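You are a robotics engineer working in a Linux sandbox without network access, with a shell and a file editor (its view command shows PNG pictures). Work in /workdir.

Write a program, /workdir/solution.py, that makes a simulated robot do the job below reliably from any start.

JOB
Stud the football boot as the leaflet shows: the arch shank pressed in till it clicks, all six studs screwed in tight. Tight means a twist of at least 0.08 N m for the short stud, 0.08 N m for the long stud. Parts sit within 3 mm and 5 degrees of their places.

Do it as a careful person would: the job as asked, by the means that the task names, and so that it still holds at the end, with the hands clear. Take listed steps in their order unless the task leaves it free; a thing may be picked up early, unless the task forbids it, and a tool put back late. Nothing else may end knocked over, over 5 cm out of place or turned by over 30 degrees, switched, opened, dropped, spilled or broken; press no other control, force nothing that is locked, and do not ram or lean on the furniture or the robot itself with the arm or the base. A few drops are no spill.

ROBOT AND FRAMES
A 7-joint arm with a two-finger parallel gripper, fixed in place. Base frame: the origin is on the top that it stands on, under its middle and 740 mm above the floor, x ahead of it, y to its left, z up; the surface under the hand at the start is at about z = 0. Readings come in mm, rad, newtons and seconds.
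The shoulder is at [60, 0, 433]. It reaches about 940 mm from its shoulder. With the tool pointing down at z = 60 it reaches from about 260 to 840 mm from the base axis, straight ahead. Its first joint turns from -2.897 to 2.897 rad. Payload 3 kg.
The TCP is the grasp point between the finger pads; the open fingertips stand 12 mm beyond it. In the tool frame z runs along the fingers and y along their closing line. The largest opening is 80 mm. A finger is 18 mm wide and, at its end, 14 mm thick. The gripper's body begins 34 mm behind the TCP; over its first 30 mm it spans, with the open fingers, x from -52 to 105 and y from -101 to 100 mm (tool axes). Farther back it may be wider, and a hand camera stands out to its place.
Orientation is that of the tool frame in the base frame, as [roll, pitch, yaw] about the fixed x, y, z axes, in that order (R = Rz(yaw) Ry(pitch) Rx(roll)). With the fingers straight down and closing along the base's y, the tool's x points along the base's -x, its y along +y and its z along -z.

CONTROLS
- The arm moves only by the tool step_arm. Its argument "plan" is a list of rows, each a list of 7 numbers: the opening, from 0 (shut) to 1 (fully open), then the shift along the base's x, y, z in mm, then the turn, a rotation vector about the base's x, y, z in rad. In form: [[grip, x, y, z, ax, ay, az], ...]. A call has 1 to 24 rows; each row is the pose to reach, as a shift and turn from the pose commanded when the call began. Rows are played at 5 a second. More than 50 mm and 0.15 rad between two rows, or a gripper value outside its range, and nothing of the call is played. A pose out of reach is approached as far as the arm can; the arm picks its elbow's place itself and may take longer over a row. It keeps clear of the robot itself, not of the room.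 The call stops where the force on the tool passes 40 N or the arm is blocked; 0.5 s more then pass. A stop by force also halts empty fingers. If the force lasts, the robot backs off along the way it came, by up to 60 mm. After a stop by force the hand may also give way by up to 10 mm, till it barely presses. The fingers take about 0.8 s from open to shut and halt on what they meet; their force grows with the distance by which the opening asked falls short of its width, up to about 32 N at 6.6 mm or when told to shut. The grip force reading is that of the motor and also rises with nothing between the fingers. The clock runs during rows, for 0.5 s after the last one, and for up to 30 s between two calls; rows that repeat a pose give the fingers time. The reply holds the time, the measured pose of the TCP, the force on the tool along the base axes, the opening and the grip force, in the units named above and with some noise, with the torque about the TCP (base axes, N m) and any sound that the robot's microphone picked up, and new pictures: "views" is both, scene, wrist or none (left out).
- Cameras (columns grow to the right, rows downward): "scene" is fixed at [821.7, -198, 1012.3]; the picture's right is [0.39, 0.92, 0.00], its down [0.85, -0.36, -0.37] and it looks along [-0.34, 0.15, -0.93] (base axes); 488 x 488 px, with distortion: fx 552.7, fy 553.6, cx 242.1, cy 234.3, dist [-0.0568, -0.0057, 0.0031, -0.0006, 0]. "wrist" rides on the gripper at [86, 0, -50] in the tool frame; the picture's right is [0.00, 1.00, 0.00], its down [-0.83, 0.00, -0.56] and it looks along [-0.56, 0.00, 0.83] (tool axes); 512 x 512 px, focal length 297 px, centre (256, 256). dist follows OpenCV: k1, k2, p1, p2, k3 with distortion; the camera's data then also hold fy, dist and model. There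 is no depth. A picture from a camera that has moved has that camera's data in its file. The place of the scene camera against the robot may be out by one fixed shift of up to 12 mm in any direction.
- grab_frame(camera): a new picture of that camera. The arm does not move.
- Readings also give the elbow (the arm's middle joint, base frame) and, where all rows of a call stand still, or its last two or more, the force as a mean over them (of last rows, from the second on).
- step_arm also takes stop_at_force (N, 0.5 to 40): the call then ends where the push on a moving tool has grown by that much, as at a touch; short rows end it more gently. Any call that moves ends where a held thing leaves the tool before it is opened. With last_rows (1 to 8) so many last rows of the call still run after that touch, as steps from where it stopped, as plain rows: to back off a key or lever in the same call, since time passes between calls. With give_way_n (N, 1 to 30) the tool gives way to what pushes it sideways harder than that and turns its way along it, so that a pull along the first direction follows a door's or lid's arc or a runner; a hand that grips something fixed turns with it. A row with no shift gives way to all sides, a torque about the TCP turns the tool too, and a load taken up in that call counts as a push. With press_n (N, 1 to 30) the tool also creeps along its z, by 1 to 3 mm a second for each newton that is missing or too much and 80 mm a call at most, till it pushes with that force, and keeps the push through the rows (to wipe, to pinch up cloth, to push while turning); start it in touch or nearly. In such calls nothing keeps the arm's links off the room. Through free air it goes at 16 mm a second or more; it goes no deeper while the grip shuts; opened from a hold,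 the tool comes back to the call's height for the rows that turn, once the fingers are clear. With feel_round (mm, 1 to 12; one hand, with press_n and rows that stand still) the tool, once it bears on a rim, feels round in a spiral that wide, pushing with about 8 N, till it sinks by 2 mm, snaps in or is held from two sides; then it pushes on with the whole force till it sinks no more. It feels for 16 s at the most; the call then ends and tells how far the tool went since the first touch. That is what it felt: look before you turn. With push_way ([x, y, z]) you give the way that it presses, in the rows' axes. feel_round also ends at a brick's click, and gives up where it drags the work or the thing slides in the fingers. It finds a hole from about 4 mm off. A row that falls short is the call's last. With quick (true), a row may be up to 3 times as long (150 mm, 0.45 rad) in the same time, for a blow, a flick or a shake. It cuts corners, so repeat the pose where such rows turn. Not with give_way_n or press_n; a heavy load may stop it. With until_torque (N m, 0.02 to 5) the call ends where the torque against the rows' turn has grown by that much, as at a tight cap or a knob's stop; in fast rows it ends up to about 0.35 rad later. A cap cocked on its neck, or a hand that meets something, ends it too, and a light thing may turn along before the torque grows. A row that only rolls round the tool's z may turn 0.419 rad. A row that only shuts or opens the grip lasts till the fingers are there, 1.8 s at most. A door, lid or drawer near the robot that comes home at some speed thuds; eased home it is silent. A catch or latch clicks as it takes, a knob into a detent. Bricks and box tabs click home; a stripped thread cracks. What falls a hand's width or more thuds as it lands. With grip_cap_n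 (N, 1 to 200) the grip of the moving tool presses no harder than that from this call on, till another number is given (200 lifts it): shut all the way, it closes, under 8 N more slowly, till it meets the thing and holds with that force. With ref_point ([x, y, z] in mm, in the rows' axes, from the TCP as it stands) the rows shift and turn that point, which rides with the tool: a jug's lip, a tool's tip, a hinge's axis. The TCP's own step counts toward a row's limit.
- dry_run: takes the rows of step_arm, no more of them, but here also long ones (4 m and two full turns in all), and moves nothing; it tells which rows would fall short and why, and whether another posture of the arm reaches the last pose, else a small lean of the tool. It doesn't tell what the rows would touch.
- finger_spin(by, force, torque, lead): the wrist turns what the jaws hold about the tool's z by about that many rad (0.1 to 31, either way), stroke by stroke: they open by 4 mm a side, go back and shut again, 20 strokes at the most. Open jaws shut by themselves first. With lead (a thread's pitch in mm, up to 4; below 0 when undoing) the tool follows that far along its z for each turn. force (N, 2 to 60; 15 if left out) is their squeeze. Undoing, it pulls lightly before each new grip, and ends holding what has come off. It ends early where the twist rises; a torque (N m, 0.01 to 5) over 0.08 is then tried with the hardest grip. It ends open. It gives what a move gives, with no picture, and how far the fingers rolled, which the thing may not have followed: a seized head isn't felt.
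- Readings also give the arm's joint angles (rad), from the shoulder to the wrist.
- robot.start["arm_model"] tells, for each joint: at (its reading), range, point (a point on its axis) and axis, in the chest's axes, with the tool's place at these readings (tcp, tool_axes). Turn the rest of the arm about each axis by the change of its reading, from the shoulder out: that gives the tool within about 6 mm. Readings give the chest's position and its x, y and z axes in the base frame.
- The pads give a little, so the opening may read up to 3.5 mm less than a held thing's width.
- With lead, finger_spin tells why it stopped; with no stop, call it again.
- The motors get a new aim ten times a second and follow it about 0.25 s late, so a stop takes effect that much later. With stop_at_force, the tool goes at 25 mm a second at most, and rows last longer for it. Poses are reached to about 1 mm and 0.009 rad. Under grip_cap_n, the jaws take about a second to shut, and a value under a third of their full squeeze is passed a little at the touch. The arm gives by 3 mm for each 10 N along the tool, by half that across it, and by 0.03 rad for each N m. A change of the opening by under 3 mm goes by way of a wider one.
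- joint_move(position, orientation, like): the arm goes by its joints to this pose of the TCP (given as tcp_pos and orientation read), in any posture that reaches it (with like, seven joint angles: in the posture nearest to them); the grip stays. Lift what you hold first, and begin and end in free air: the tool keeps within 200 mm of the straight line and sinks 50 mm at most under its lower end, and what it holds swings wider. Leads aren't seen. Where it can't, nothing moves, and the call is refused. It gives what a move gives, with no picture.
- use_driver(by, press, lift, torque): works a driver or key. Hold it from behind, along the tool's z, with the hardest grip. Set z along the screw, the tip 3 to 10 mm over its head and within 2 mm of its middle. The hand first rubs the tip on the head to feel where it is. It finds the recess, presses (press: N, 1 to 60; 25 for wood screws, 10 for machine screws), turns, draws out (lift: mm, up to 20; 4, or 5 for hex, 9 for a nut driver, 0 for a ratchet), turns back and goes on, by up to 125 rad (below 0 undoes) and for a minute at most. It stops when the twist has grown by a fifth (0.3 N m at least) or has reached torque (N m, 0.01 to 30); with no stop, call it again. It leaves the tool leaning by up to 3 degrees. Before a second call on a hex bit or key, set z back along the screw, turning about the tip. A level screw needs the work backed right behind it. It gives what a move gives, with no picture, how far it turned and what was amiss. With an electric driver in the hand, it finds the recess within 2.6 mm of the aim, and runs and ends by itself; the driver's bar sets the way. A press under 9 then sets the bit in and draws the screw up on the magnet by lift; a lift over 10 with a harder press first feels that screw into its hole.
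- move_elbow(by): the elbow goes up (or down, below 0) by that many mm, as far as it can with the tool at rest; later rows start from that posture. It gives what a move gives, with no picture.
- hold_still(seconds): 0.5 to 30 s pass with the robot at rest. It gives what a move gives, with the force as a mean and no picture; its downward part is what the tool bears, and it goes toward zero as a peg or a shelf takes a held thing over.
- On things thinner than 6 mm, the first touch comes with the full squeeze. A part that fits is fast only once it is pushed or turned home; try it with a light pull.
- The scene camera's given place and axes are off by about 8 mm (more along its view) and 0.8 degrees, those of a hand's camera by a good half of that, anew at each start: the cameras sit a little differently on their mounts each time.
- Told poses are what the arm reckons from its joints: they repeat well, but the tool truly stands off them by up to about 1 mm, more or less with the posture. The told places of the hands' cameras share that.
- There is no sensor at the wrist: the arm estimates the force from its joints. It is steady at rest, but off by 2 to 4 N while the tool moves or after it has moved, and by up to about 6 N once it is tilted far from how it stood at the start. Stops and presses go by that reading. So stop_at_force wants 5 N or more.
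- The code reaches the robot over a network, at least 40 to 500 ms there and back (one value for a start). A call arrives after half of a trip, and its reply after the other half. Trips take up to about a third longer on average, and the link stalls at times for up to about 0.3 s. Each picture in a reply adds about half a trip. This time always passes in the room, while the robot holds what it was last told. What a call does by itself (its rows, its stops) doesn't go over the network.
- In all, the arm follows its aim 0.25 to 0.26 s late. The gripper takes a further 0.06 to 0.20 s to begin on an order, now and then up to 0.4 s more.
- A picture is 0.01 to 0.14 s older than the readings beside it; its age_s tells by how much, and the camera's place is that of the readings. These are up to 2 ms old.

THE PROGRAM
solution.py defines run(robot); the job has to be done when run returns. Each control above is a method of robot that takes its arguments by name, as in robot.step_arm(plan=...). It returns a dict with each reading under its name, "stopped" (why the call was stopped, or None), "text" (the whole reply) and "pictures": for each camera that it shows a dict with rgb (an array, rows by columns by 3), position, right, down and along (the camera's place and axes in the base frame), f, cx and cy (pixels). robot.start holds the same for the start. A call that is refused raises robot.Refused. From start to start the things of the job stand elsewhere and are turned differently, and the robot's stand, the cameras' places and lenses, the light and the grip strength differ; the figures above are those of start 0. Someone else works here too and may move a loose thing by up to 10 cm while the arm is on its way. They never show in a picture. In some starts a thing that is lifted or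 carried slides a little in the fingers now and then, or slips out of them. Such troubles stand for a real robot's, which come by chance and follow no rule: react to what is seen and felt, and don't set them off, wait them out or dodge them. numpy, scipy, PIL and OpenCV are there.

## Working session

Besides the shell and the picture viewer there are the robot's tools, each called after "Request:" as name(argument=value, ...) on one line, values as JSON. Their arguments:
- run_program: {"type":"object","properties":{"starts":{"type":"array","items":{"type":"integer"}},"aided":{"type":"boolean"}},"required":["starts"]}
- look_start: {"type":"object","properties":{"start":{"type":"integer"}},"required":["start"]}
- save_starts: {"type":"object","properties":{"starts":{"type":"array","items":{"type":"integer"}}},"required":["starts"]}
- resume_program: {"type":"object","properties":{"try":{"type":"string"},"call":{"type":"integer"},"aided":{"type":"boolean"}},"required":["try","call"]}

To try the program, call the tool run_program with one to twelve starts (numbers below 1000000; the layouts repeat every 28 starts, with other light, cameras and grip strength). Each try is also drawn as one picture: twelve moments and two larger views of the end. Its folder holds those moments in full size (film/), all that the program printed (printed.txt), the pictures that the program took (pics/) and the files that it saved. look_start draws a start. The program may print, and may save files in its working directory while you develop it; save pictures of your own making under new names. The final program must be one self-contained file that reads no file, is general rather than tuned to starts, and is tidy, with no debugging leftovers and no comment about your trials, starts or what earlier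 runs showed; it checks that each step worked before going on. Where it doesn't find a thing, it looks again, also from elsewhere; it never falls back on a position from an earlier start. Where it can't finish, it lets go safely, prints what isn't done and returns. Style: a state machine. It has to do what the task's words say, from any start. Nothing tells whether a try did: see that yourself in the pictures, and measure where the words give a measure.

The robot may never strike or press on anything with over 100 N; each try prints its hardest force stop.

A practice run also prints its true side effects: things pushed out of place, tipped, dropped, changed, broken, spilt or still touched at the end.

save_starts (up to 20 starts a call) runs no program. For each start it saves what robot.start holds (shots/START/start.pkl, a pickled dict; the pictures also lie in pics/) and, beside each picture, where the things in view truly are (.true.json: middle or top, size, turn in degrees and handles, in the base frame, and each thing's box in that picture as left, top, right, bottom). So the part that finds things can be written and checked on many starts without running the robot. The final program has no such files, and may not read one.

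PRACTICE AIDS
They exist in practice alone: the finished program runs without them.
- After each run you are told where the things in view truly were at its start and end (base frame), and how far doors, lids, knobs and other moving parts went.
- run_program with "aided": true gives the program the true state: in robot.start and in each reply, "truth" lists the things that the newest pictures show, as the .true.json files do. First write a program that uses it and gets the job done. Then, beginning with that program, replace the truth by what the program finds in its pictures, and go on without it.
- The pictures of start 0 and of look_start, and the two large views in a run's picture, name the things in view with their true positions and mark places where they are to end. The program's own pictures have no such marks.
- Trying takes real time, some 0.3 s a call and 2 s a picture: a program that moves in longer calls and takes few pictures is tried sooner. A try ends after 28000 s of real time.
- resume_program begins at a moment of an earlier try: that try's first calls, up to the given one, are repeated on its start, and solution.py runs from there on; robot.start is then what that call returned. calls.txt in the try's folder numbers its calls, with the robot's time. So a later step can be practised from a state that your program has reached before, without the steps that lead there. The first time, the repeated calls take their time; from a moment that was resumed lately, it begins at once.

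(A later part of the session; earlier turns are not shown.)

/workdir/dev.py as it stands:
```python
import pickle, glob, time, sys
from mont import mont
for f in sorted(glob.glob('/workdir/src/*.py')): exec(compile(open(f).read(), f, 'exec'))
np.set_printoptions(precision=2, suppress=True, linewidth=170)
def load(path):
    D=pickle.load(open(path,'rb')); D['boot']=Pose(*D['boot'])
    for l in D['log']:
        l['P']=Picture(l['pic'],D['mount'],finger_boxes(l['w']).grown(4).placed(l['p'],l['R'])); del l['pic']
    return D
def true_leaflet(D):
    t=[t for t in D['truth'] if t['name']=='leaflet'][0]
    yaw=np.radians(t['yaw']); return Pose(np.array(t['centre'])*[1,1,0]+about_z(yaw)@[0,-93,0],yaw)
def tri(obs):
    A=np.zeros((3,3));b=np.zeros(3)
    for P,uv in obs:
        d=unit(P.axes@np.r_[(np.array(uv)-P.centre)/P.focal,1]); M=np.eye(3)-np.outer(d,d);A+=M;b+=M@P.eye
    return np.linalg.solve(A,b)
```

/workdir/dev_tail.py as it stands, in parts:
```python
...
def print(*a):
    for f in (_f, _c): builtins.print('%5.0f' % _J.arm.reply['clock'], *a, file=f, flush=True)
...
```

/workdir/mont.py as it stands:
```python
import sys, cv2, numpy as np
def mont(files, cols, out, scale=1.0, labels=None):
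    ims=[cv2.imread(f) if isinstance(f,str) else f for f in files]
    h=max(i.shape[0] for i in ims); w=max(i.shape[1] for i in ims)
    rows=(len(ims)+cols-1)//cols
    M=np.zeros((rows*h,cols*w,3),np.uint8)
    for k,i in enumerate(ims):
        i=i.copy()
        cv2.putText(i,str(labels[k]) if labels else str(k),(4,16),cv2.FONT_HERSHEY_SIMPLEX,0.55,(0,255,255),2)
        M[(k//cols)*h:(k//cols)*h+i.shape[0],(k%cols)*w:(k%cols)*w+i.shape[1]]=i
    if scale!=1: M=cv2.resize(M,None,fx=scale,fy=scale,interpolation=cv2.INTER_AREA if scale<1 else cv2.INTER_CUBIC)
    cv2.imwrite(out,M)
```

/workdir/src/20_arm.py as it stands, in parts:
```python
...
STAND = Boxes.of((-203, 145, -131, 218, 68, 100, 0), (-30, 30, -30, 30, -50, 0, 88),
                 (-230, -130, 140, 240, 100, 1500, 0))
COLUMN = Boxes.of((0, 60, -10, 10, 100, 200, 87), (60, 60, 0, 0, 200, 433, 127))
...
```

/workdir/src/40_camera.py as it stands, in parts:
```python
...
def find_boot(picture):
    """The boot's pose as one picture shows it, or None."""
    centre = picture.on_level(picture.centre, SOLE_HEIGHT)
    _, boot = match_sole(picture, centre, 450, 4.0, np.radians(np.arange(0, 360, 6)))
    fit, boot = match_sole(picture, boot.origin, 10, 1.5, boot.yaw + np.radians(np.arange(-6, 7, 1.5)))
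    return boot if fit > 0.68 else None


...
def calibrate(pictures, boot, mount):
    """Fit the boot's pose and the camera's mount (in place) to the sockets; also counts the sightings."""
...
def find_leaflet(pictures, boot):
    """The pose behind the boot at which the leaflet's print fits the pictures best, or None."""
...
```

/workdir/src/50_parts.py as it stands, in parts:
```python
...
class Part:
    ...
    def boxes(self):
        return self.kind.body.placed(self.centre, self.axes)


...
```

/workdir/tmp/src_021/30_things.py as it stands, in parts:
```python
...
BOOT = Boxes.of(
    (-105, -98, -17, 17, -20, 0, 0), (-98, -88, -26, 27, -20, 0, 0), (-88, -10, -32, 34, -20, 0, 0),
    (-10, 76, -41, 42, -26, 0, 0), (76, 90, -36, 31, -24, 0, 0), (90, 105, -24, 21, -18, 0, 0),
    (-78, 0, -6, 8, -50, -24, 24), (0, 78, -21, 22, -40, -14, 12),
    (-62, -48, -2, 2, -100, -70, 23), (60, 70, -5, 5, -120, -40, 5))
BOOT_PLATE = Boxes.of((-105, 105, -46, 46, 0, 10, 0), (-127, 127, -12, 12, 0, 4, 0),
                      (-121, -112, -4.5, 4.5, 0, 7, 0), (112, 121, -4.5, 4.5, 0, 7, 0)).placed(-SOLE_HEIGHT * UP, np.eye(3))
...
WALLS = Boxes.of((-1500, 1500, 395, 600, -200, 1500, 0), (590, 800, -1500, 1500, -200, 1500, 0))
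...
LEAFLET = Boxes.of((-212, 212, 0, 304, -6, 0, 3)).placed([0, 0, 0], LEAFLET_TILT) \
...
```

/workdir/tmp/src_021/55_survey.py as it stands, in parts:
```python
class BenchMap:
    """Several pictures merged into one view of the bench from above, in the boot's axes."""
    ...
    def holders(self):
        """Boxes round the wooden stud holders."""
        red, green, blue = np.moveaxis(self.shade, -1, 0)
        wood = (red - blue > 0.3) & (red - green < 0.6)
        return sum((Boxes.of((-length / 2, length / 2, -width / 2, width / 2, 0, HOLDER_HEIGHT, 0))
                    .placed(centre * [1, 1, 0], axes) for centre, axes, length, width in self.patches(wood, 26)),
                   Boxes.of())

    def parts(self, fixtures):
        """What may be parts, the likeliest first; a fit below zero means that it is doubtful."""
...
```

```bash
cd /workdir && for s in 140 141 147; do echo == $s; cut -c1-190 runs/022_start$s/notes.txt | grep -v "HEARD\|true hold" | tail -42; done; tail -5 runs/022_start141/printed.txt; tail -3 runs/022_start141/calls.txt
```

```text
== 140
   70 found arch shank [-176.7  -88.5 -122.2] t0 515 Terr [-0.2 -0.2  0. ] t0
   82   pick lean 0 up 0 [ 0. -0. 11.] 33.0 
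  111   in [-27.2    0.95] clicks 1
  124   pressed, clicks 1
  145 found short stud [  58.8   90.9 -117.8] t0 157 Terr [ 0.1 -0.5  0.2] t0
  158   pick lean -8 up -8 [ 0. -0.  6.] 34.0 
  186   in [26. 27.] clicks 0
  381   tight after 38.8
  394 found short stud [ 372.5   39.3 -117.8] t0 154 Terr [-0.6  0.4  0.2] t0
  402   pick lean -12 up -12 [0. 0. 6.] 34.0 
  419 STOP 174 ['slide', 'touch', 'insert', 'run'] stopped in row 14: the force on the tool passed its limit at 40 N (the readings are from after the stop); the  [71.9 20.3 14. ] [ 0.04  0.4
  429   in [73.15 21.05] clicks 0
  620   tight after 38.8
  638 found short stud [ 182.8  107.1 -117.8] t0 158 Terr [ 0.2 -0.5  0.2] t0
  645   pick lean 0 up 0 [ 0. -0.  6.] 34.0 
  670   in [ 26.  -26.2] clicks 0
  858   tight after 38.5
  871 found short stud [ 358.3   91.5 -117.8] t0 166 Terr [-0.3  0.1  0.2] t0
  878   pick lean 8 up 8 [ 0. -0.  6.] 34.0 
  908   in [ 73.15 -24.2 ] clicks 0
 1052 STOP 315 ['slide', 'screw', 'run', 'run'] stopped in row 9: the force on the tool passed its limit at 40 N (the readings are from after the stop); the c [ 70.1 -26.5  12.1] [ 1.19  0.9
 1054 STOP 316 ['slide', 'screw', 'run', 'run'] stopped in row 1: the force on the tool changed by as much as was asked; the commanded pose now lies on the ro [ 69.8 -27.6  12.2] [ 1.2   0.9
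 1057 SCREW: the short stud does not get tight
 1084 ABSENT short stud [ 73.2 -24.2  10.4] t0 1 Terr [-0.2 -0.3 -7. ] t0
 1110 survey 2 leaf [-69.  191.5] 3.0 l-220,-169:10 l-120,131:4
 1131 survey 3 leaf [-67.9 191.5] 3.5 l-123,129:8 l-222,-169:2
 1168 survey 4 leaf [-71.5 190.8] 2.6 l-220,-166:8 l-123,132:2
 1192 survey 5 leaf [-68.8 190.5] 2.7 l-220,-169:4 l-120,128:3
 1214 survey 6 leaf [-70.  191.5] 2.9 l-220,-169:6 l-121,132:5 l585,-40:-0
 1238 survey 7 leaf [-70.  189.6] 2.9 l-222,-169:5 l-123,129:0
 1260 survey 8 leaf [-70.  191.1] 2.7 l-121,134:6 l-220,-169:5 l585,-70:1
 1280 survey 9 leaf [-70.  190.9] 2.9 l-222,-169:3 l-123,132:1
 1303 survey 10 leaf [-68.8 191.1] 2.9 l-121,131:9 l-219,-167:9
 1324 survey 11 leaf [-70.  190.9] 2.9 l-222,-169:4 l-123,132:1
 1343 survey 12 leaf [-70.  190.9] 2.9 l-219,-167:8 l-120,131:4 l585,-29:-1
 1368 survey 13 leaf [-68.8 189.3] 3.0 l-222,-167:6 l-121,128:4 l265,32:0
 1386 survey 14 leaf [-68.8 190.9] 3.1 l-220,-166:17 l-121,131:1 l583,185:-2
 1386 survey 14 leaf [-68.8 190.9] 3.1 l-220,-166:17 l-121,131:1 l583,185:-2
 1391 Not done: the short stud at the toe, on the side away from the leaflet.
 1391 Not done: the long stud at the heel, on the side towards the leaflet.
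 1391 Not done: the long stud at the heel, on the side away from the leaflet.
 1391 END done 4 troubles 1 surveys 14 calls 547 real 1065 cpu 131
== 141
== 147
  188   in [26. 27.] clicks 0
  414   tight after 39.7
  450 found short stud [-156.4   -1.2 -117.6] t0 158 Terr [ 1.5 -0.1  0.2] t0
  476   pick lean -8 up -8 [ 0. -0.  6.] 34.0 
  498 INSERT: the arm cannot get there
  523   laid [  40.  -220.  -116.1] t0
  545 found short stud [  40.2 -220.4 -117.6] t0 161 Terr [ 1.3 -0.7  0.2] t0
  556   pick lean 0 up 0 [ 0. -0.  6.] 34.0 
  572 STOP 220 ['travel', 'reach', 'take_up', 'insert'] the held thing left the tool; the commanded pose is now the measured one [  90.3 -238.    43. ] [-0.49  0.68  0.52  1.92  2.21 -0.52  
  574 INSERT: the arm was stopped: the held thing left the tool; the commanded pose is now the measured one
  599 survey 2 leaf [-90. 118.] -1.5 l51,63:18 l133,48:16 s274,122:14 s121,-311:13 s201,80:12 l583,-40:1 l585,-166:-0 l121,17:-0 l583,156:-1 l585,-182:-1 l583,-313:-2
  625 found short stud [ 275.7  123.2 -117.6] t0 142 Terr [2.3 0.  0.2] t0
  640   pick lean 0 up 0 [ 0. -0.  6.] 34.0 
  674   in [73.15 21.05] clicks 0
  836 STOP 295 ['slide', 'screw', 'run', 'run'] stopped in row 8: the force on the tool passed its limit at 40 N (the readings are from after the stop); the c [72.2 17.6 11.9] [ 1.46  1.06 -
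  838 STOP 296 ['slide', 'screw', 'run', 'run'] stopped in row 1: the force on the tool passed its limit at 40 N (the readings are from after the stop); the c [70.9 13.2 12.1] [ 1.49  1.13 -
  842 SCREW: the short stud does not get tight
  865 ABSENT short stud [73.2 21.1 10.4] t0 1 Terr [ 1.  -0.1 -5.8] t0
  885 found short stud [ 123.5 -312.5 -119.2] t90 150 Terr [ 0.6 -0.   0.2] t90
  892   pick lean -24 up 66 [-2. -0.  9.] 34.0 
  932   FELT [71.4 21.2 18.2]  it sank and bears again, or is held from t
  938   in [73.15 21.05] clicks 0
 1005   tight after 2.4
 1027 found short stud [ 202.6   80.4 -117.6] t0 145 Terr [ 1.4 -0.3  0.2] t0
 1036   pick lean 0 up 0 [ 0. -0.  6.] 34.0 
 1072   in [ 26.  -26.2] clicks 0
 1232 STOP 427 ['slide', 'screw', 'run', 'run'] stopped in row 9: the force on the tool passed its limit at 40 N (the readings are from after the stop); the c [ 24.9 -28.9  12. ] [ 1.48  0.9
 1236 STOP 428 ['slide', 'screw', 'run', 'run'] stopped in row 1: the force on the tool changed by as much as was asked; the commanded pose now lies on the ro [ 25.  -31.1  12.1] [ 1.51  0.9
 1239 SCREW: the short stud does not get tight
 1266 ABSENT short stud [ 26.  -26.2  10.4] t0 1 Terr [ 1.2  0.1 -6.8] t0
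 1292 survey 3 leaf [-90.  117.7] -1.3 l57,68:21 l133,48:18 s32,68:12 a-367,-12:5
 1346 found short stud [  35.7   69.5 -119.2] t90 101 Terr [ 1.8 -0.7  0.2] t90
 1346 APPROACH: the short stud cannot be reached
 1404 found short stud [  35.7   69.5 -119.2] t90 101 Terr [ 1.7 -0.7  0.2] t90
 1404 APPROACH: the short stud cannot be reached
 1464 found short stud [  35.8   69.5 -119.2] t90 100 Terr [ 1.6 -0.6  0.2] t90
 1464 APPROACH: the short stud cannot be reached
 1498 Not done: the short stud at the ball, on the side away from the leaflet.
 1498 Not done: the short stud at the toe, on the side away from the leaflet.
 1498 Not done: the long stud at the heel, on the side towards the leaflet.
 1498 Not done: the long stud at the heel, on the side away from the leaflet.
 1498 END done 3 troubles 7 surveys 3 calls 522 real 1376 cpu 406
27 38.6 s joint_move
28 41.2 s joint_move
29 41.2 s grab_frame
```

```bash
cd /workdir && sed -n '/ 908 /,/ 1057 /p' runs/022_start140/detail.txt | cut -c1-260; echo; sed -n '/ 674 /,/ 1005 /p' runs/022_start147/detail.txt | cut -c1-260; echo; ls -la runs/022_start141 runs/022_start141/pics | head -40; cat runs/022_start141/printed.txt | tail
```

```text
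  908   in [ 73.15 -24.2 ] clicks 0
  979    spin 19.0 0.115 (19.007, False) 7 [ 73.2 -24.8  17.6] [-0.1, 1.6, 0.0] None
 1052    spin 18.0 0.115 (17.994, False) 7 [ 73.1 -24.4  13.1] [-0.7, -0.5, 0.0] None
 1052 STOP 315 ['slide', 'screw', 'run', 'run'] stopped in row 9: the force on the tool passed its limit at 40 N (the readings are from after the stop); the c [ 70.1 -26.5  12.1] [ 1.19  0.96 -1.09  2.25  1.3   0.86  2.07]
 1054 STOP 316 ['slide', 'screw', 'run', 'run'] stopped in row 1: the force on the tool changed by as much as was asked; the commanded pose now lies on the ro [ 69.8 -27.6  12.2] [ 1.2   0.98 -1.1   2.25  1.32  0.89  2.07]
 1057 SCREW: the short stud does not get tight

  674   in [73.15 21.05] clicks 0
  762    spin 19.0 0.115 (19.007, False) 7 [74.  20.8 18. ] [1.8, 0.0, -0.4] None
  836    spin 18.0 0.115 (17.994, False) 7 [73.8 21.6 13.6] [0.7, 0.2, 0.2] None
  836 STOP 295 ['slide', 'screw', 'run', 'run'] stopped in row 8: the force on the tool passed its limit at 40 N (the readings are from after the stop); the c [72.2 17.6 11.9] [ 1.46  1.06 -1.13  2.16  1.3   0.96  2.08]
  838 STOP 296 ['slide', 'screw', 'run', 'run'] stopped in row 1: the force on the tool passed its limit at 40 N (the readings are from after the stop); the c [70.9 13.2 12.1] [ 1.49  1.13 -1.17  2.16  1.36  1.03  2.07]
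  842 SCREW: the short stud does not get tight
  858    fit short stud 2 [68.4 23.7  8.8] 90:66 0:64 42:54 Terr [ 5.1 -3.  -4.8] t0
  865    fit short stud 3 [72.7 22.4  9.5] 42:53 90:52 107:50 Terr [ 1.2 -1.7 -5. ] t0
  865 ABSENT short stud [73.2 21.1 10.4] t0 1 Terr [ 1.  -0.1 -5.8] t0
  878    fit short stud 2 [ 123.1 -312.7 -119.2] 90:155 107:94 0:86 Terr [1.  0.2 0.2] t90
  885    fit short stud 3 [ 123.5 -312.5 -119.2] 90:150 107:90 0:83 Terr [ 0.6 -0.   0.2] t90
  885 found short stud [ 123.5 -312.5 -119.2] t90 150 Terr [ 0.6 -0.   0.2] t90
  892   pick lean -24 up 66 [-2. -0.  9.] 34.0 
  893    refit [-0.5  0.5] 113
  901    gripped 16.5 INSERT
  909   true hold error [-3.  -0.4  2.2] tilt 2 vs 0 w 16.3
  917    touch [79.13 20.87 21.91] [6.2, -2.0, 4.9] True 16.6
  920    play 3.1 [77.9 20.3 22.4]
  932   FELT [71.4 21.2 18.2]  it sank and bears again, or is held from t
  935    play 0.6 [71.4 21.  18.1]
  938   in [73.15 21.05] clicks 0
  955 HEARD ['spin', 'screw', 'run'] ['heard: thud'] thud
  969    spin 19.0 0.115 (1.449, True) 3 [73.8 21.  19.5] [-0.1, -0.3, -1.6] 
  990    spin 19.0 0.115 (0.401, True) 2 [73.9 20.9 18.8] [0.6, 0.5, -0.2] 
 1003    touch [73.13 21.06 24.61] [1.4, -0.5, -0.3] True 0.0
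 1005   tight after 2.4

runs/022_start141:
total 948
drwxr-xr-x  4 agent agent   4096 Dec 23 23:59 .
drwxr-xr-x 76 agent agent   4096 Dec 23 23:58 ..
-rw-r--r--  1 agent agent    591 Jan  1  1970 calls.txt
-rw-r--r--  1 agent agent      0 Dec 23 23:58 detail.txt
drwxr-xr-x  2 agent agent   4096 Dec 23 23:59 film
-rw-r--r--  1 agent agent 859969 Jan  1  1970 film.png
-rw-r--r--  1 agent agent      0 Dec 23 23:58 notes.txt
drwxr-xr-x  2 agent agent   4096 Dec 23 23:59 pics
-rw-r--r--  1 agent agent      0 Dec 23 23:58 printed.txt
-rw-r--r--  1 agent agent  87156 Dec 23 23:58 solution.py

runs/022_start141/pics:
total 4104
drwxr-xr-x 2 agent agent   4096 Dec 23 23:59 .
drwxr-xr-x 4 agent agent   4096 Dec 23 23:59 ..
-rw-r--r-- 1 agent agent    274 Jan  1  1970 000_scene.json
-rw-r--r-- 1 agent agent 341156 Jan  1  1970 000_scene.png
-rw-r--r-- 1 agent agent    190 Jan  1  1970 000_wrist.json
-rw-r--r-- 1 agent agent 254796 Jan  1  1970 000_wrist.png
-rw-r--r-- 1 agent agent    275 Jan  1  1970 001_scene.json
-rw-r--r-- 1 agent agent 341553 Jan  1  1970 001_scene.png
-rw-r--r-- 1 agent agent    191 Jan  1  1970 002_wrist.json
-rw-r--r-- 1 agent agent 252886 Jan  1  1970 002_wrist.png
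-rw-r--r-- 1 agent agent    193 Jan  1  1970 006_wrist.json
-rw-r--r-- 1 agent agent 282522 Jan  1  1970 006_wrist.png
-rw-r--r-- 1 agent agent    194 Jan  1  1970 011_wrist.json
-rw-r--r-- 1 agent agent 258483 Jan  1  1970 011_wrist.png
-rw-r--r-- 1 agent agent    178 Jan  1  1970 013_wrist.json
-rw-r--r-- 1 agent agent 247320 Jan  1  1970 013_wrist.png
-rw-r--r-- 1 agent agent    192 Jan  1  1970 016_wrist.json
-rw-r--r-- 1 agent agent 258462 Jan  1  1970 016_wrist.png
-rw-r--r-- 1 agent agent    195 Jan  1  1970 018_wrist.json
-rw-r--r-- 1 agent agent 276291 Jan  1  1970 018_wrist.png
-rw-r--r-- 1 agent agent    188 Jan  1  1970 020_wrist.json
-rw-r--r-- 1 agent agent 270619 Jan  1  1970 020_wrist.png
-rw-r--r-- 1 agent agent    193 Jan  1  1970 023_wrist.json
-rw-r--r-- 1 agent agent 269855 Jan  1  1970 023_wrist.png
-rw-r--r-- 1 agent agent    193 Jan  1  1970 025_wrist.json
```

```bash
cd /workdir && for s in 142 144 146 148 150 152; do echo == $s; cut -c1-200 runs/022_start$s/notes.txt | grep -v "HEARD\|true hold\|Not done\|  pick\|found \|survey [0-9]" | sed 's/the force on the tool//; s/(the readings are from after the stop)//; s/the commanded pose//' | head -28; done
```

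```text
== 142
  153   in [-27.2    0.95] clicks 1
  166   pressed, clicks 1
  243   in [26. 27.] clicks 0
  318 STOP 133 ['slide', 'screw', 'run', 'run'] stopped in row 13: the arm was blocked (upper arm on something outside);  is now the measure [21.9 21.5 16. ] [ 0.11  0.74 -1.03  2.45
  322 STOP 134 ['slide', 'screw', 'run', 'run'] stopped in row 1: the arm was blocked (upper arm on something outside);  is now the measured [22.3 21.4 15.7] [ 0.1   0.74 -1.04  2.45
  325 STOP 136 ['slide', 'screw', 'run', 'run'] stopped in row 2: the arm was blocked (upper arm on something outside);  is now the measured [22.  21.9 17.4] [ 0.11  0.74 -1.04  2.45
  327 SCREW: the short stud does not get tight
  327 STOP 137 ['slide', 'ease_off', 'recover', 'run'] stopped in row 2: the arm was blocked (upper arm on something outside);  is now the measured [22.9 21.6 18.4] [ 0.11  0.74 -1.0
  330 STOP 139 ['travel', 'reach', 'look', 'look_closely']  passed its limit at 40 N ;  is n [10.7 16.3 11.4] [ 0.03  0.65 
  332 INSPECT: the arm was stopped:  passed its limit at 40 N ;  is now the measured one
  385 GRIP: the short stud is not where it was
  440 STOP 190 ['slide', 'grip', 'run', 'run'] stopped in row 5: the held thing left the tool;  is now the measured one [28.8 29.6 42. ] [-0.71  0.33 -0.27  2.42 -0.47  0.66 -0.68]
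  441 GRIP: the short stud has slipped out of the fingers
  552 STOP 246 ['slide', 'settle', 'touch', 'insert'] stopped in row 2:  passed its limit at 43 N ; the c [28.1 26.6 29.4] [-1.04  0.3  -0.03
  553 INSERT: the arm was stopped: stopped in row 2:  passed its limit at 43 N ;  is now the measured one
  574   laid [ -80.  -260.  -116.2] t0
  635   FELT [26.3 24.1 26.1]  it sank and bears again, or is held from t
  641 INSERT: the short stud does not go in
  660   laid [ -80.  -260.  -116.2] t0
  702 STOP 330 ['slide', 'settle', 'touch', 'insert'] stopped in row 2:  passed its limit at 43 N ; the c [28.1 26.  30. ] [-1.05  0.3  -0.02
  704 INSERT: the arm was stopped: stopped in row 2:  passed its limit at 43 N ;  is now the measured one
  723   laid [ -80.  -260.  -116.2] t0
  767 STOP 365 ['slide', 'settle', 'touch', 'insert'] stopped in row 2:  passed its limit at 46 N ; the c [28.3 26.5 30. ] [-1.69  0.35  0.51
  768 INSERT: the arm was stopped: stopped in row 2:  passed its limit at 46 N ;  is now the measured one
  788   laid [ -80.  -260.  -116.2] t0
  832 INSERT: the arm does not get to its aim
  853   laid [ -80.  -260.  -116.2] t0
  921   FELT [19.8 23.1 24. ]  it sank and bears again, or is held from t
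== 144
  106 STOP 64 ['travel', 'reach', 'take_up', 'insert'] the held thing left the tool;  is now the measured one [-52.6 -79.5  62. ] [ 0.02  0.11 -0.28  2.73  1.88  0.09  0.13]
  109 INSERT: the arm was stopped: the held thing left the tool;  is now the measured one
  212   in [-27.2    0.95] clicks 1
  228   pressed, clicks 1
  286   in [26. 27.] clicks 0
  487   tight after 40.3
  552   in [73.15 21.05] clicks 0
  753   tight after 39.0
  825   in [ 26.  -26.2] clicks 0
 1023   tight after 38.7
 1114   FELT [ 70.4 -25.5  13.8]  it sank and bears again, or is held from t
 1120   in [ 73.15 -24.2 ] clicks 0
 1371   tight after 44.3
 1436   in [-78.5   20.95] clicks 0
 1672   tight after 39.3
 1740   in [-78.5  -21.35] clicks 0
 1934   tight after 39.0
 1936 END done 7 troubles 1 surveys 3 calls 561 real 1247 cpu 88
== 146
  103   in [-27.2    0.95] clicks 1
  116   pressed, clicks 1
  171   in [26. 27.] clicks 0
  360   tight after 38.5
  423   in [73.15 21.05] clicks 0
 1647 STOP 382 ['slide', 'screw', 'run', 'run'] stopped in row 2: the held thing left the tool;  is now the measured one [69.  16.6 13.8] [ 2.43  1.36 -1.26  1.95  1.53  1.21  2.08]
 1649 SCREW: the short stud does not get tight
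 1652 STOP 387 ['travel', 'reach', 'look', 'look_closely']  passed its limit at 47 N ;  is n [70.1  9.8 13.5] [ 2.4   1.3  
 1653 INSPECT: the arm was stopped:  passed its limit at 47 N ;  is now the measured one
 1656 STOP 390 ['travel', 'reach', 'look', 'look_closely']  passed its limit at 40 N ;  is n [ 57.8 -65.5  15. ] [ 2.33  1.
 1657 INSPECT: the arm was stopped:  passed its limit at 40 N ;  is now the measured one
 1701 STOP 418 ['slide', 'grip', 'run', 'run'] stopped in row 5: the held thing left the tool;  is now the measured one [69.1 19.  40.5] [ 1.68  0.57 -0.39  2.26 -0.3  -0.02 -2.33]
 1703 GRIP: the short stud has slipped out of the fingers
 1815 CRASH Traceback (most recent call last):
  File "solution.py", line 1677, in run
    try: _J.run()
         ~~~~~~^^
  File "solution.py", line 1271, in run
    state = getattr(self, state.name.lower())()
  File "solution.py", line 1621, in g
    r = f(*a, **k); after(r, *a, **k); return r
  File "solution.py", line 1510, in insert
    arm.feel_for_hole()
    ~~~~~~~~~~~~~~~~~^^
  File "solution.py", line 1621, in g
    r = f(*a, **k); after(r, *a, **k); return r
                    ~~~~~^^^^^^^^^^^^
  File "solution.py", line 1633, in <lambda>
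== 148
  132   in [-27.2    0.95] clicks 1
  148   pressed, clicks 1
  218   in [26. 27.] clicks 0
  293 STOP 121 ['slide', 'screw', 'run', 'run'] stopped in row 11: the arm was blocked (upper arm on something outside);  is now the measure [24.1 21.2 17.2] [ 1.12  0.82 -1.14  2.52
  299 STOP 122 ['slide', 'screw', 'run', 'run'] stopped in row 1: the arm was blocked (upper arm on something outside);  is now the measured [23.6 21.2 17.2] [ 1.09  0.77 -1.11  2.53
  302 STOP 124 ['slide', 'screw', 'run', 'run'] stopped in row 3: the arm was blocked (upper arm on something outside);  is now the measured [24.  20.7 23.3] [ 1.14  0.81 -1.17  2.53
  304 SCREW: the short stud does not get tight
  304 STOP 125 ['slide', 'ease_off', 'recover', 'run'] stopped in row 2: the arm was blocked (upper arm on something outside);  is now the measured [24.5 17.8 26.8] [ 1.14  0.82 -1.1
  358 GRIP: the short stud is not where it was
  397 STOP 170 ['slide', 'grip', 'run', 'run'] stopped in row 5: the held thing left the tool;  is now the measured one [22.8 29.1 39.6] [-0.28  0.24 -0.04  2.58 -1.91  0.18 -0.83]
  398 GRIP: the short stud has slipped out of the fingers
  502   FELT [28.6 29.3 24.9]  it sank and bears again, or is held from t
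  509 INSERT: the short stud does not go in
  530   laid [ -80.  -260.  -115.9] t0
  584 INSERT: the arm does not get to its aim
  606   laid [ -80.  -260.  -115.9] t0
  651 INSERT: the arm does not get to its aim
  669   laid [ -80.  -260.  -115.9] t0
  714 STOP 330 ['slide', 'settle', 'touch', 'insert'] stopped in row 3:  passed its limit at 40 N ; the c [26.9 27.  24.7] [ 0.01  0.27 -0.18
  716 INSERT: the arm was stopped: stopped in row 3:  passed its limit at 40 N ;  is now the measured one
  738   laid [ -80.  -260.  -115.9] t0
  784 STOP 367 ['slide', 'settle', 'touch', 'insert'] stopped in row 3:  passed its limit at 40 N ; the c [27.8 27.4 25.5] [-0.44  0.27  0.19
  786 INSERT: the arm was stopped: stopped in row 3:  passed its limit at 40 N ;  is now the measured one
  803   laid [ -80.  -260.  -115.9] t0
  845 INSERT: the arm does not get to its aim
  862   laid [ -80.  -260.  -115.9] t0
  910 STOP 430 ['slide', 'settle', 'touch', 'insert'] stopped in row 3:  passed its limit at 40 N ; the c [26.2 27.  24.4] [-0.22  0.27  0.01
  911 INSERT: the arm was stopped: stopped in row 3:  passed its limit at 40 N ;  is now the measured one
== 150
  117   in [-27.2    0.95] clicks 1
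  132   pressed, clicks 1
  199   in [26. 27.] clicks 0
  348 STOP 122 ['slide', 'screw', 'run', 'run'] stopped in row 7:  passed its limit at 40 N ; the c [22.6 23.  12.1] [-0.28  0.93 -1.04  2.19
  350 STOP 123 ['slide', 'screw', 'run', 'run'] stopped in row 2:  changed by as much as was asked;  now lies on the ro [22.1 19.6 12.3] [-0.21  1.05 -1.12  2.18
  354 SCREW: the short stud does not get tight
  382 ABSENT short stud [26.  27.  10.4] t0 1 Terr [-0.1  0.4 -7.2] t0
  435 INSERT: the arm does not get to its aim
  457   laid [  40.  -220.  -116.5] t0
  505 INSERT: the arm does not get to its aim
  524   laid [  40.  -220.  -116.5] t0
  567 INSERT: the arm does not get to its aim
  586   laid [  40.  -220.  -116.5] t0
  629 INSERT: the arm does not get to its aim
  645   laid [  40.  -220.  -116.5] t0
  679 GRIP: the short stud has slipped out of the fingers
  679 STOP 307 ['slide', 'ease_off', 'recover', 'run'] stopped in row 1: the held thing left the tool;  is now the measured one [  39.9 -219.2  -64. ] [-1.66  0.73 -0.14  2.12  0.29 
  776 INSERT: the arm does not get to its aim
  791   laid [ -80.  -260.  -116.5] t0
  835 INSERT: the arm does not get to its aim
  854   laid [ -80.  -260.  -116.5] t0
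  900 INSERT: the arm does not get to its aim
  920   laid [ -80.  -260.  -116.5] t0
  969 INSERT: the arm does not get to its aim
  991   laid [ -80.  -260.  -116.5] t0
 1045   in [73.15 21.05] clicks 0
 1337   tight after 44.9
 1356 PUSH
== 152
  135   in [-27.2    0.95] clicks 0
  149   pressed, clicks 1
  192 STOP 111 ['travel', 'reach', 'take_up', 'insert'] the held thing left the tool;  is now the measured one [44.3 37.8 48.8] [ 0.79  0.27 -0.14  2.52  0.11  0.34  1.1 ]
  194 INSERT: the arm was stopped: the held thing left the tool;  is now the measured one
  281   laid [ 200.  -260.  -118.9] t90
  337   in [26. 27.] clicks 0
  545   tight after 38.8
  600   in [73.15 21.05] clicks 0
  794   tight after 38.7
  842 STOP 314 ['slide', 'touch', 'insert', 'run'] stopped in row 12:  passed its limit at 40 N ; the  [ 25.9 -26.2  16.9] [ 0.46  0.29  0.08
  854   FELT [ 25.9 -25.8  14.2]  it sank and bears again, or is held from t
  861   in [ 26.  -26.2] clicks 0
 1060   tight after 39.0
 1133   in [ 73.15 -24.2 ] clicks 0
 1337   tight after 39.0
 1422   in [-78.5   20.95] clicks 0
 1919   tight after 55.6
 1978   in [-78.5  -21.35] clicks 0
 2185   tight after 38.1
 2187 END done 7 troubles 1 surveys 2 calls 627 real 1403 cpu 90
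```

```bash
cd /workdir && free -m; nproc; cat /sys/fs/cgroup/memory.max /sys/fs/cgroup/memory.events 2>/dev/null; dmesg 2>/dev/null | tail -3; sed -n 112,122p runs/022_start148/calls.txt; grep -h "END done" runs/022_*/notes.txt; export OMP_NUM_THREADS=1; cat > t24.py <<'E'
from dev import *
import resource, tracemalloc
D=load('runs/022_start145/log.pkl'); P=[l['P'] for l in D['log'] if l['name']=='survey'][:6]; boot=D['boot']
def rss(t): print(t, resource.getrusage(resource.RUSAGE_SELF).ru_maxrss//1024, tracemalloc.get_traced_memory()[1]//2**20, round(time.process_time(),1)); tracemalloc.reset_peak()
tracemalloc.start(); rss('load')
find_boot(P[1]); rss('boot')
calibrate(P,boot,D['mount'].copy()); rss('calib')
lf=find_leaflet(P,boot); rss('leaf')
B=BenchMap(P,boot,STAND+COLUMN+boot.boxes(BOOT)+lf.boxes(LEAFLET)); rss('bench')
h=B.holders(); B.parts(STAND+boot.boxes(BOOT+BOOT_PLATE+WALLS)+lf.boxes(LEAFLET)+h); rss('parts')
E
python3 t24.py
```

```text
               total        used        free      shared  buff/cache   available
Mem:            3984         298        3750          13         118        3685
Swap:              0           0           0
2
112 220.8 s joint_move
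113 222.3 s step_arm
114 223.8 s step_arm
115 225.3 s step_arm
116 226.8 s step_arm
117 227.9 s step_arm
118 230.2 s step_arm
119 231.7 s step_arm
120 293.1 s finger_spin
121 298.6 s step_arm
122 300.6 s step_arm
 1391 END done 4 troubles 1 surveys 14 calls 547 real 1065 cpu 131
 1723 END done 3 troubles 12 surveys 2 calls 704 real 1214 cpu 141
 1936 END done 7 troubles 1 surveys 3 calls 561 real 1247 cpu 88
 1914 END done 7 troubles 0 surveys 1 calls 490 real 1245 cpu 86
 1815 END done 2 troubles 4 surveys 2 calls 478 real 1257 cpu 70
 1498 END done 3 troubles 7 surveys 3 calls 522 real 1376 cpu 406
 1114 END done 1 troubles 12 surveys 2 calls 531 real 869 cpu 112
 1865 END done 7 troubles 1 surveys 1 calls 551 real 1283 cpu 91
 1947 END done 3 troubles 10 surveys 5 calls 772 real 1349 cpu 171
 1918 END done 7 troubles 0 surveys 2 calls 547 real 1329 cpu 118
 2187 END done 7 troubles 1 surveys 2 calls 627 real 1403 cpu 90
load 264 0 0.8
boot 358 86 2.5
calib 358 2 2.8
leaf 431 132 3.6
bench 515 220 5.5
parts 1173 834 8.1
```

```bash
cd /workdir && cat > solution.py <<'E'
import numpy as np
from scipy.spatial.transform import Rotation
def run(robot):
    def show(t,r): print(t,np.round(r['joint angles'],2).tolist(),r['elbow'],r['tcp_pos'],np.round(r['orientation'],2).tolist(),r.get('fingers rolled'),r.get('strokes'),r.get("joints allow a turn about the tool's z of"),r['clock'],flush=True)
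    show('start',robot.start)
    r=robot.finger_spin(by=1.0,lead=0.8,torque=0.115); show('1.0',r); print(r['text'])
    g=r['gripper_width']/80
    def roll(a):
        n=int(np.ceil(abs(a)/0.2)); r=robot.step_arm(plan=[[g,0,0,0,0,0,-a*min(i+1,n)/n] for i in range(n+1)]); show('roll %.1f'%a,r); return r
    r=roll(-2.2-r['joint angles'][6])
    r=robot.finger_spin(by=2.6,lead=0.8,torque=0.115); show('2.6',r)
    r=roll(-2.2-r['joint angles'][6])
    r=robot.finger_spin(by=8,lead=0.8,torque=0.115); show('8',r)
    r=roll(-2.2-r['joint angles'][6])
    r=robot.finger_spin(by=19,lead=0.8,torque=0.115); show('19',r)
    r=roll(-2.2-r['joint angles'][6])
E
```

```text
(no output)
```

Request:
resume_program(try="022_start148", call=119)

```text
start 148: the program ran to its end; ended at 352 s after 8 calls; force stops 0; side effects: none; picture: runs/023_start148/film.png
truly, at the start (base frame, mm): arch shank middle [303.0, -289.0, 6.0], turned 21.0 degrees; short stud middle [576.0, -22.0, 10.0], turned -30.0 degrees; short stud middle [480.0, -21.0, 10.0], turned 69.0 degrees; short stud middle [526.0, -245.0, 10.0], turned 138.0 degrees; short stud middle [885.0, -83.0, 10.0], turned -173.0 degrees; long stud middle [309.0, -57.0, 11.0], turned 61.0 degrees; long stud middle [408.0, -261.0, 11.0], turned 79.0 degrees; long oak holder middle [710.0, -115.0, 7.0], turned 0.0 degrees; leaflet middle [457.0, 161.0, 133.0], turned -1.0 degrees
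truly, at the end (base frame, mm): arch shank middle [413.0, -114.0, 130.0], turned 0.0 degrees; short stud middle [466.0, -88.0, 132.0], turned -24.0 degrees; short stud middle [480.0, -21.0, 10.0], turned 69.0 degrees; short stud middle [526.0, -245.0, 10.0], turned 138.0 degrees; short stud middle [885.0, -83.0, 10.0], turned -173.0 degrees; long stud middle [309.0, -57.0, 11.0], turned 61.0 degrees; long stud middle [408.0, -261.0, 11.0], turned 79.0 degrees; leaflet middle [457.0, 161.0, 133.0], turned -1.0 degrees; long oak holder middle [710.0, -115.0, 7.0], turned 0.0 degrees; short oak holder middle [190.0, -75.0, 7.0], turned 0.0 degrees
start [-0.4, 0.29, 0.15, 2.65, -0.2, 0.21, -1.37] [219.1, -54.9, 712.8] [465.3, -87.2, 147.3] [3.14, 0.0, -1.83] None None [4.363, -2.967] 231.7
1.0 [-0.18, 0.28, -0.03, 2.65, 0.04, 0.21, -0.55] [224.9, -32.1, 713.1] [465.8, -87.6, 147.2] [3.14, 0.0, -2.83] 0.995 1 None 238.2
clock: 238.2
tcp_pos: [465.8, -87.6, 147.2]
orientation: [3.141, 0.0, -2.834]
contact_force: [-1.3, -0.5, 1.6]
mean force: [-1.43, -0.69, 1.58]
moment: [-0.1, 0.05, -0.09]
gripper_width: 27.7
grip_force: 0.1
joint angles: [-0.178, 0.284, -0.026, 2.651, 0.04, 0.206, -0.548]
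elbow: [224.9, -32.1, 713.1]
chest position: [-0.1, -0.0, 433.0]
chest axes: [[1.0, 0.0, 0.0], [0.0, 1.0, 0.0], [0.0, 0.0, 1.0]]
fingers rolled: 0.995
strokes: 1
roll -1.7 [-0.57, 0.3, 0.28, 2.64, -0.37, 0.22, -1.9] [215.1, -73.1, 711.0] [465.2, -87.2, 146.8] [-3.14, 0.0, -1.18] None None [5.061, -2.269] 241.0
2.6 [-0.01, 0.29, -0.16, 2.65, 0.22, 0.21, 0.27] [229.0, -14.0, 712.0] [465.9, -87.9, 146.3] [-3.14, 0.0, 2.5] 2.601 2 None 249.5
roll -2.5 [-0.6, 0.3, 0.3, 2.64, -0.39, 0.23, -1.76] [213.8, -76.0, 710.9] [465.3, -87.8, 146.9] [3.14, 0.0, -1.31] None None [4.887, -2.443] 253.2
8 [-0.19, 0.29, -0.02, 2.65, 0.03, 0.2, -0.35] [226.1, -33.1, 713.0] [465.7, -87.6, 146.0] [3.14, 0.0, -3.03] 7.994 4 None 282.4
roll -1.9 [-0.63, 0.31, 0.32, 2.63, -0.43, 0.24, -1.86] [213.9, -79.0, 710.2] [465.3, -87.4, 146.0] [3.14, 0.0, -1.18] None None [5.061, -2.269] 285.5
19 [0.14, 0.31, -0.26, 2.63, 0.42, 0.22, 0.8] [234.9, 1.9, 709.1] [465.3, -87.5, 143.8] [3.14, -0.01, 1.81] 19.007 7 None 347.8
roll -3.0 [-0.52, 0.31, 0.23, 2.64, -0.38, 0.22, -1.6] [219.1, -69.0, 710.1] [465.4, -87.6, 143.8] [3.14, -0.01, -1.47] None None [4.712, -2.618] 352.1
```

```bash
cd /workdir && sed -n '/ 1422 /,/ 1919 /p' runs/022_start152/detail.txt | cut -c1-200; sed -n '/ 450 found/,/ 523 /p' runs/022_start147/detail.txt | cut -c1-200; sed -n '/ 1045 /,/ 1337 /p' runs/022_start150/detail.txt | cut -c1-200;  grep -h "true hold" runs/022_*/notes.txt | awk '{print}' | cut -c1-90 | awk '{gsub(/[\[\]]/," "); if ($5>1.5||$5<-1.5||$7>1.5||$7<-1.5|| ($9-$11)>2) print}'; grep -h "play" runs/022_start14[459]/detail.txt runs/022_start15[12]/detail.txt | awk '{printf "%s ",$3}'; grep -h "REFUSED" runs/022_*/detail.txt | cut -c1-170 | head -20
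```

```text
 1422   in [-78.5   20.95] clicks 0
 1496    spin 19.0 0.115 (19.007, False) 7 [-78.6  20.8  18.9] [-0.5, 0.2, 0.0] None
 1496 HEARD ['slide', 'screw', 'run'] ['heard: pop'] pop
 1521    spin 18.0 0.115 (0.0, False) 3 [-78.   21.1  20.3] [-0.1, -0.5, -0.9] the arm has no room for the strokes
 1540    spin 17.0 0.115 (0.0, False) 3 [-77.9  21.1  20. ] [0.4, -1.0, -0.3] the arm has no room for the strokes
 1560    spin 16.0 0.115 (0.0, False) 3 [-77.9  21.2  19.8] [0.4, -0.9, -0.9] the arm has no room for the strokes
 1580    spin 15.0 0.115 (0.0, False) 3 [-77.7  21.   19.6] [0.1, -0.2, -1.1] the arm has no room for the strokes
 1600    spin 14.0 0.115 (0.0, False) 3 [-77.7  21.1  19.5] [0.0, -0.4, -0.8] the arm has no room for the strokes
 1620    spin 13.0 0.115 (0.0, False) 3 [-77.7  21.   19.5] [0.3, 0.0, -0.2] the arm has no room for the strokes
 1640    spin 12.0 0.115 (0.0, False) 3 [-77.7  21.   19.4] [0.2, -0.5, 0.0] the arm has no room for the strokes
 1659    spin 11.0 0.115 (0.0, False) 3 [-77.7  21.   19.4] [0.2, -0.4, 0.0] the arm has no room for the strokes
 1679    spin 10.0 0.115 (0.0, False) 3 [-77.7  21.1  19.3] [0.5, -0.9, -0.3] the arm has no room for the strokes
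 1699    spin 9.0 0.115 (0.0, False) 3 [-77.6  21.1  19.2] [0.3, -1.4, -0.3] the arm has no room for the strokes
 1719    spin 8.0 0.115 (0.0, False) 3 [-77.6  21.2  19.2] [0.2, -0.8, -0.2] the arm has no room for the strokes
 1739    spin 7.0 0.115 (0.0, False) 3 [-77.5  21.2  19.1] [0.4, -1.7, 0.0] the arm has no room for the strokes
 1763    spin 6.0 0.115 (0.0, False) 3 [-76.1  22.7  21. ] [0.6, -0.9, 0.4] the arm has no room for the strokes
 1805    spin 6.0 0.115 (6.004, False) 4 [-78.5  19.9  21. ] [1.0, -0.5, -0.3] None
 1830    spin 6 0.115 (6.004, False) 3 [-78.9  20.9  14.5] [0.5, 0.3, -0.3] None
 1856    spin 6 0.115 (6.004, False) 3 [-78.1  20.2  14.3] [0.3, 0.7, 0.9] None
 1892    spin 6 0.115 (4.625, True) 4 [-78.4  20.2  14.8] [-0.2, -0.4, -0.6] 
 1909    spin 6 0.09 (0.035, True) 2 [-78.9  21.1  14.8] [0.1, 0.1, 0.0] 
 1917    touch [-78.9   20.57  26.97] [0.2, -0.7, 1.7] True 0.0
 1919   tight after 55.6
  450 found short stud [-156.4   -1.2 -117.6] t0 158 Terr [ 1.5 -0.1  0.2] t0
  465    no way [ 0.3   0.53  0.05  2.61 -2.04  0.23 -3.2 ]
  476   pick lean -8 up -8 [ 0. -0.  6.] 34.0 
  481    refit [ 0.25 -0.25] 143
  489    gripped 16.8 INSERT
  489    REFUSED joint_move it found no way there; nothing moved [ 1.45  0.69 -0.55  2.63  2.23  0.28 -1.22] [ 1.08  0.01 -0.2   2.92  1.76 -0.15 -0.9 ]
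  489    no way [ 0.63  0.4  -0.29  2.34  0.59  0.37 -1.22]
  489    REFUSED joint_move it found no way there; nothing moved [ 1.45  0.69 -0.55  2.63  2.23  0.28 -1.22] [ 1.08  0.01 -0.2   2.92  1.76 -0.15 -0.9 ]
  489    no way [-0.17  0.42  0.42  2.35 -0.13  0.35 -0.98]
  498    REFUSED joint_move it found no way there; nothing moved [ 1.28 -0.01 -0.47  2.81  1.74 -0.19 -0.59] [ 1.35  0.42 -0.79  2.5   1.25  0.39  0.69]
  498    no way [ 1.44  0.91 -1.12  2.15  0.96  0.92  1.81]
  498    REFUSED joint_move it found no way there; nothing moved [ 1.28 -0.01 -0.47  2.81  1.74 -0.19 -0.59] [ 1.47 -0.34 -0.66  2.7   2.33 -0.54 -1.3 ]
  498    no way [-0.68  0.75  1.01  2.17 -1.02  0.91 -3.44]
  498    REFUSED joint_move it found no way there; nothing moved [ 1.28 -0.01 -0.47  2.81  1.74 -0.19 -0.59] [ 0.87  0.19 -0.3   2.57  0.76  0.09  0.36]
  498    no way [ 0.45  0.38 -0.14  2.34 -0.21  0.37  1.31]
  498    REFUSED joint_move it found no way there; nothing moved [ 1.28 -0.01 -0.47  2.81  1.74 -0.19 -0.59] [ 0.55  0.14 -0.07  2.67  0.54  0.03  0.22]
  498    no way [-0.18  0.3   0.33  2.54 -0.66  0.24  1.03]
  498 INSERT: the arm cannot get there
  503    REFUSED joint_move it found no way there; nothing moved [ 2.01 -0.23 -1.22  2.73  1.95 -0.41 -0.91] [ 1.39  0.09 -0.85  2.58  1.72 -0.26 -0.92]
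  503    no way [ 0.15  0.72 -0.13  2.28  1.25  0.04 -0.93]
  503    REFUSED joint_move it found no way there; nothing moved [ 2.01 -0.23 -1.22  2.73  1.95 -0.41 -0.91] [ 1.17  0.09 -0.76  2.58  0.89 -0.26 -0.34]
  503    no way [-0.52  0.72  0.14  2.28 -1.22  0.04  0.8 ]
  512   true hold error [-1.  -0.1  0. ] tilt 0 vs 0 w 16.8
  519    touch [  39.65 -220.08 -111.79] [1.1, 0.2, -0.1] True 16.8
  523   laid [  40.  -220.  -116.1] t0
 1045   in [73.15 21.05] clicks 0
 1118    spin 19.0 0.115 (18.151, False) 7 [72.5 20.7 18.1] [1.0, 0.1, 1.4] None
 1188    spin 18.8 0.115 (18.151, False) 7 [72.7 20.5 16.5] [2.6, 1.9, 0.3] None
 1229    spin 6.0 0.115 (2.496, True) 5 [72.9 20.7 15.8] [1.0, -1.0, 0.2] 
 1306    spin 6 0.115 (5.149, False) 10 [72.4 19.9 15.4] [2.0, 0.0, -1.6] None
 1322    spin 6 0.115 (0.035, True) 2 [73.7 20.9 15. ] [2.0, 1.5, -0.5] 
 1336    touch [73.64 20.9  24.94] [1.1, 0.2, 0.3] True 0.0
 1337   tight after 44.9
  418   true hold error  -1.7  0.  -1.4  tilt 0 vs 0 w 16.8
  559   true hold error   0.4 -0.8 -2.8  tilt 1 vs 0 w 16.5
  645   true hold error   0.1 -0.1 -6.3  tilt 2 vs 0 w 16.5
  711   true hold error   0.3  0.6 -5.5  tilt 1 vs 0 w 16.7
  774   true hold error   0.7 -0.3 -2.1  tilt 3 vs 0 w 16.5
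  838   true hold error  -0.1  0.8 -6.2  tilt 4 vs 0 w 16.5
  933   true hold error  -0.1  0.8 -5.5  tilt 7 vs 0 w 16.5
 1013   true hold error   0.6  0.2 -5.9  tilt 1 vs 0 w 16.5
 1360   true hold error  -0.2 -0.4 -1.7  tilt 90 vs 90 w 18.6
  536   true hold error   2.  -0.1 -0.2  tilt 1 vs 0 w 16.7
  810   true hold error   2.2  0.1 -0.1  tilt 0 vs 0 w 16.9
 1725   true hold error  0.5 0.9 1.7  tilt 0 vs 0 w 16.7
  174   true hold error  -0.1  0.4  2.1  tilt 2 vs 0 w 16.0
 1117   true hold error  1.7 0.3 0.   tilt 0 vs 0 w 16.4
  408   true hold error  -0.4  0.1 -0.7  tilt 3 vs 0 w 16.9
  658   true hold error   0.2 -0.6  1.6  tilt 0 vs 0 w 16.6
  909   true hold error  -3.  -0.4  2.2  tilt 2 vs 0 w 16.3
 1060   true hold error  -1.6 -0.9  3.3  tilt 0 vs 0 w 16.6
  515   true hold error   3.3 -0.7 -7.6  tilt 1 vs 0 w 16.6
  590   true hold error  -1.1 -0.  -7.9  tilt 5 vs 0 w 16.8
  657   true hold error   1.2  0.3 -7.6  tilt 1 vs 0 w 16.8
  722   true hold error  -0.2  0.2 -7.8  tilt 4 vs 0 w 16.8
  793   true hold error   1.5 -0.4 -5.1  tilt 0 vs 0 w 16.6
  851   true hold error   1.  -0.7 -7.6  tilt 3 vs 0 w 16.8
  917   true hold error  -1.5 -0.7 -8.5  tilt 10 vs 0 w 17.0
 1010   true hold error   3.6 -0.5 -4.3  tilt 8 vs 0 w 16.8
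  819   true hold error   1.7 -0.   0.5  tilt 0 vs 0 w 16.3
  510   true hold error  -0.2 -0.5  2.2  tilt 4 vs 0 w 16.6
  560   true hold error  -0.3  0.7  3.   tilt 0 vs 0 w 16.6
  572   true hold error  -0.6  0.4 -4.8  tilt 2 vs 0 w 16.6
  634   true hold error  -1.3 -0.   0.3  tilt 4 vs 0 w 16.6
  828   true hold error   1.6 -0.1 -0.1  tilt 1 vs 0 w 16.8
  840   true hold error   1.8 -0.4 -1.1  tilt 0 vs 0 w 16.8
  976   true hold error   0.1  0.2 -1.1  tilt 4 vs 0 w 16.6
 1920   true hold error   0.3  0.6 -2.7  tilt 168 vs 0 w 17.5
  542   true hold error   0.5  0.1 -1.6  tilt 1 vs 0 w 17.0
 1362   true hold error  0.5 0.5 4.5  tilt 1 vs 0 w 16.7
  321   true hold error   0.2 -0.2  1.8  tilt 0 vs 0 w 16.6
0.1 0.1 0.1 0.1 4.4 0.1 0.0 0.1 0.1 0.1 0.1 0.0 0.1 0.1 0.1 1.4 0.1 0.1 0.1 0.1 0.1 0.2 1.4 0.0 0.1 0.1 0.1 0.1 3.5 0.1 1.2 0.1 0.0 5.1 0.1 0.1 0.1 0.2  1701    REFUSED joint_move it found no way there; nothing moved [-0.77  0.26 -0.29  2.44 -2.   -0.24 -2.09] [-0.98  0.25 -0.1   2.52 -1.01  0.04 -2.24]
 1701    REFUSED joint_move it found no way there; nothing moved [-0.77  0.26 -0.29  2.44 -2.   -0.24 -2.09] [-0.73  0.32 -0.36  2.4  -0.81  0.1  -2.15]
 1701    REFUSED joint_move it found no way there; nothing moved [-0.77  0.26 -0.29  2.44 -2.   -0.24 -2.09] [-1.33  0.36  0.19  2.39 -1.3   0.13 -2.72]
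 1701    REFUSED joint_move it found no way there; nothing moved [-0.77  0.26 -0.29  2.44 -2.   -0.24 -2.09] [-1.64  0.43  0.51  2.48 -1.48  0.24 -2.82]
 1701    REFUSED joint_move it found no way there; nothing moved [-0.77  0.26 -0.29  2.44 -2.   -0.24 -2.09] [-0.63  0.34 -0.44  2.4  -1.11  0.01 -0.8 ]
 1701    REFUSED joint_move it found no way there; nothing moved [-0.77  0.26 -0.29  2.44 -2.   -0.24 -2.09] [-1.2   0.27  0.09  2.5  -1.18  0.06 -2.11]
  191    REFUSED joint_move it found no way there; nothing moved [ 0.51  0.18 -0.71  2.7   2.27 -0.2  -0.41] [ 0.93 -0.16 -1.29  2.64  2.82 -0.54 -1.15]
  489    REFUSED joint_move it found no way there; nothing moved [ 1.45  0.69 -0.55  2.63  2.23  0.28 -1.22] [ 1.08  0.01 -0.2   2.92  1.76 -0.15 -0.9 ]
  489    REFUSED joint_move it found no way there; nothing moved [ 1.45  0.69 -0.55  2.63  2.23  0.28 -1.22] [ 1.08  0.01 -0.2   2.92  1.76 -0.15 -0.9 ]
  498    REFUSED joint_move it found no way there; nothing moved [ 1.28 -0.01 -0.47  2.81  1.74 -0.19 -0.59] [ 1.35  0.42 -0.79  2.5   1.25  0.39  0.69]
  498    REFUSED joint_move it found no way there; nothing moved [ 1.28 -0.01 -0.47  2.81  1.74 -0.19 -0.59] [ 1.47 -0.34 -0.66  2.7   2.33 -0.54 -1.3 ]
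  498    REFUSED joint_move it found no way there; nothing moved [ 1.28 -0.01 -0.47  2.81  1.74 -0.19 -0.59] [ 0.87  0.19 -0.3   2.57  0.76  0.09  0.36]
  498    REFUSED joint_move it found no way there; nothing moved [ 1.28 -0.01 -0.47  2.81  1.74 -0.19 -0.59] [ 0.55  0.14 -0.07  2.67  0.54  0.03  0.22]
  503    REFUSED joint_move it found no way there; nothing moved [ 2.01 -0.23 -1.22  2.73  1.95 -0.41 -0.91] [ 1.39  0.09 -0.85  2.58  1.72 -0.26 -0.92]
  503    REFUSED joint_move it found no way there; nothing moved [ 2.01 -0.23 -1.22  2.73  1.95 -0.41 -0.91] [ 1.17  0.09 -0.76  2.58  0.89 -0.26 -0.34]
  569    REFUSED joint_move it found no way there; nothing moved [-0.41  0.93  0.36  1.75  2.57 -0.56  1.35] [ 0.46  0.74 -0.32  2.01  1.66  0.07  1.62]
  106    REFUSED joint_move it found no way there; nothing moved [ 0.69 -0.3  -0.55  2.79  2.82 -0.54  0.27] [ 0.4  -0.05 -0.45  2.72  1.53 -0.11  0.29]
  108    REFUSED joint_move it found no way there; nothing moved [ 0.25 -0.13 -0.27  2.73  1.85 -0.26  0.35] [-0.24  0.03  0.06  2.7   0.79  0.03  0.52]
  108    REFUSED joint_move it found no way there; nothing moved [ 0.25 -0.13 -0.27  2.73  1.85 -0.26  0.35] [ 0.3   0.05 -0.43  2.69  1.12  0.03  0.27]
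  108    REFUSED joint_move it found no way there; nothing moved [ 0.25 -0.13 -0.27  2.73  1.85 -0.26  0.35] [-0.36  0.05  0.15  2.69  0.73  0.03  0.56]
```

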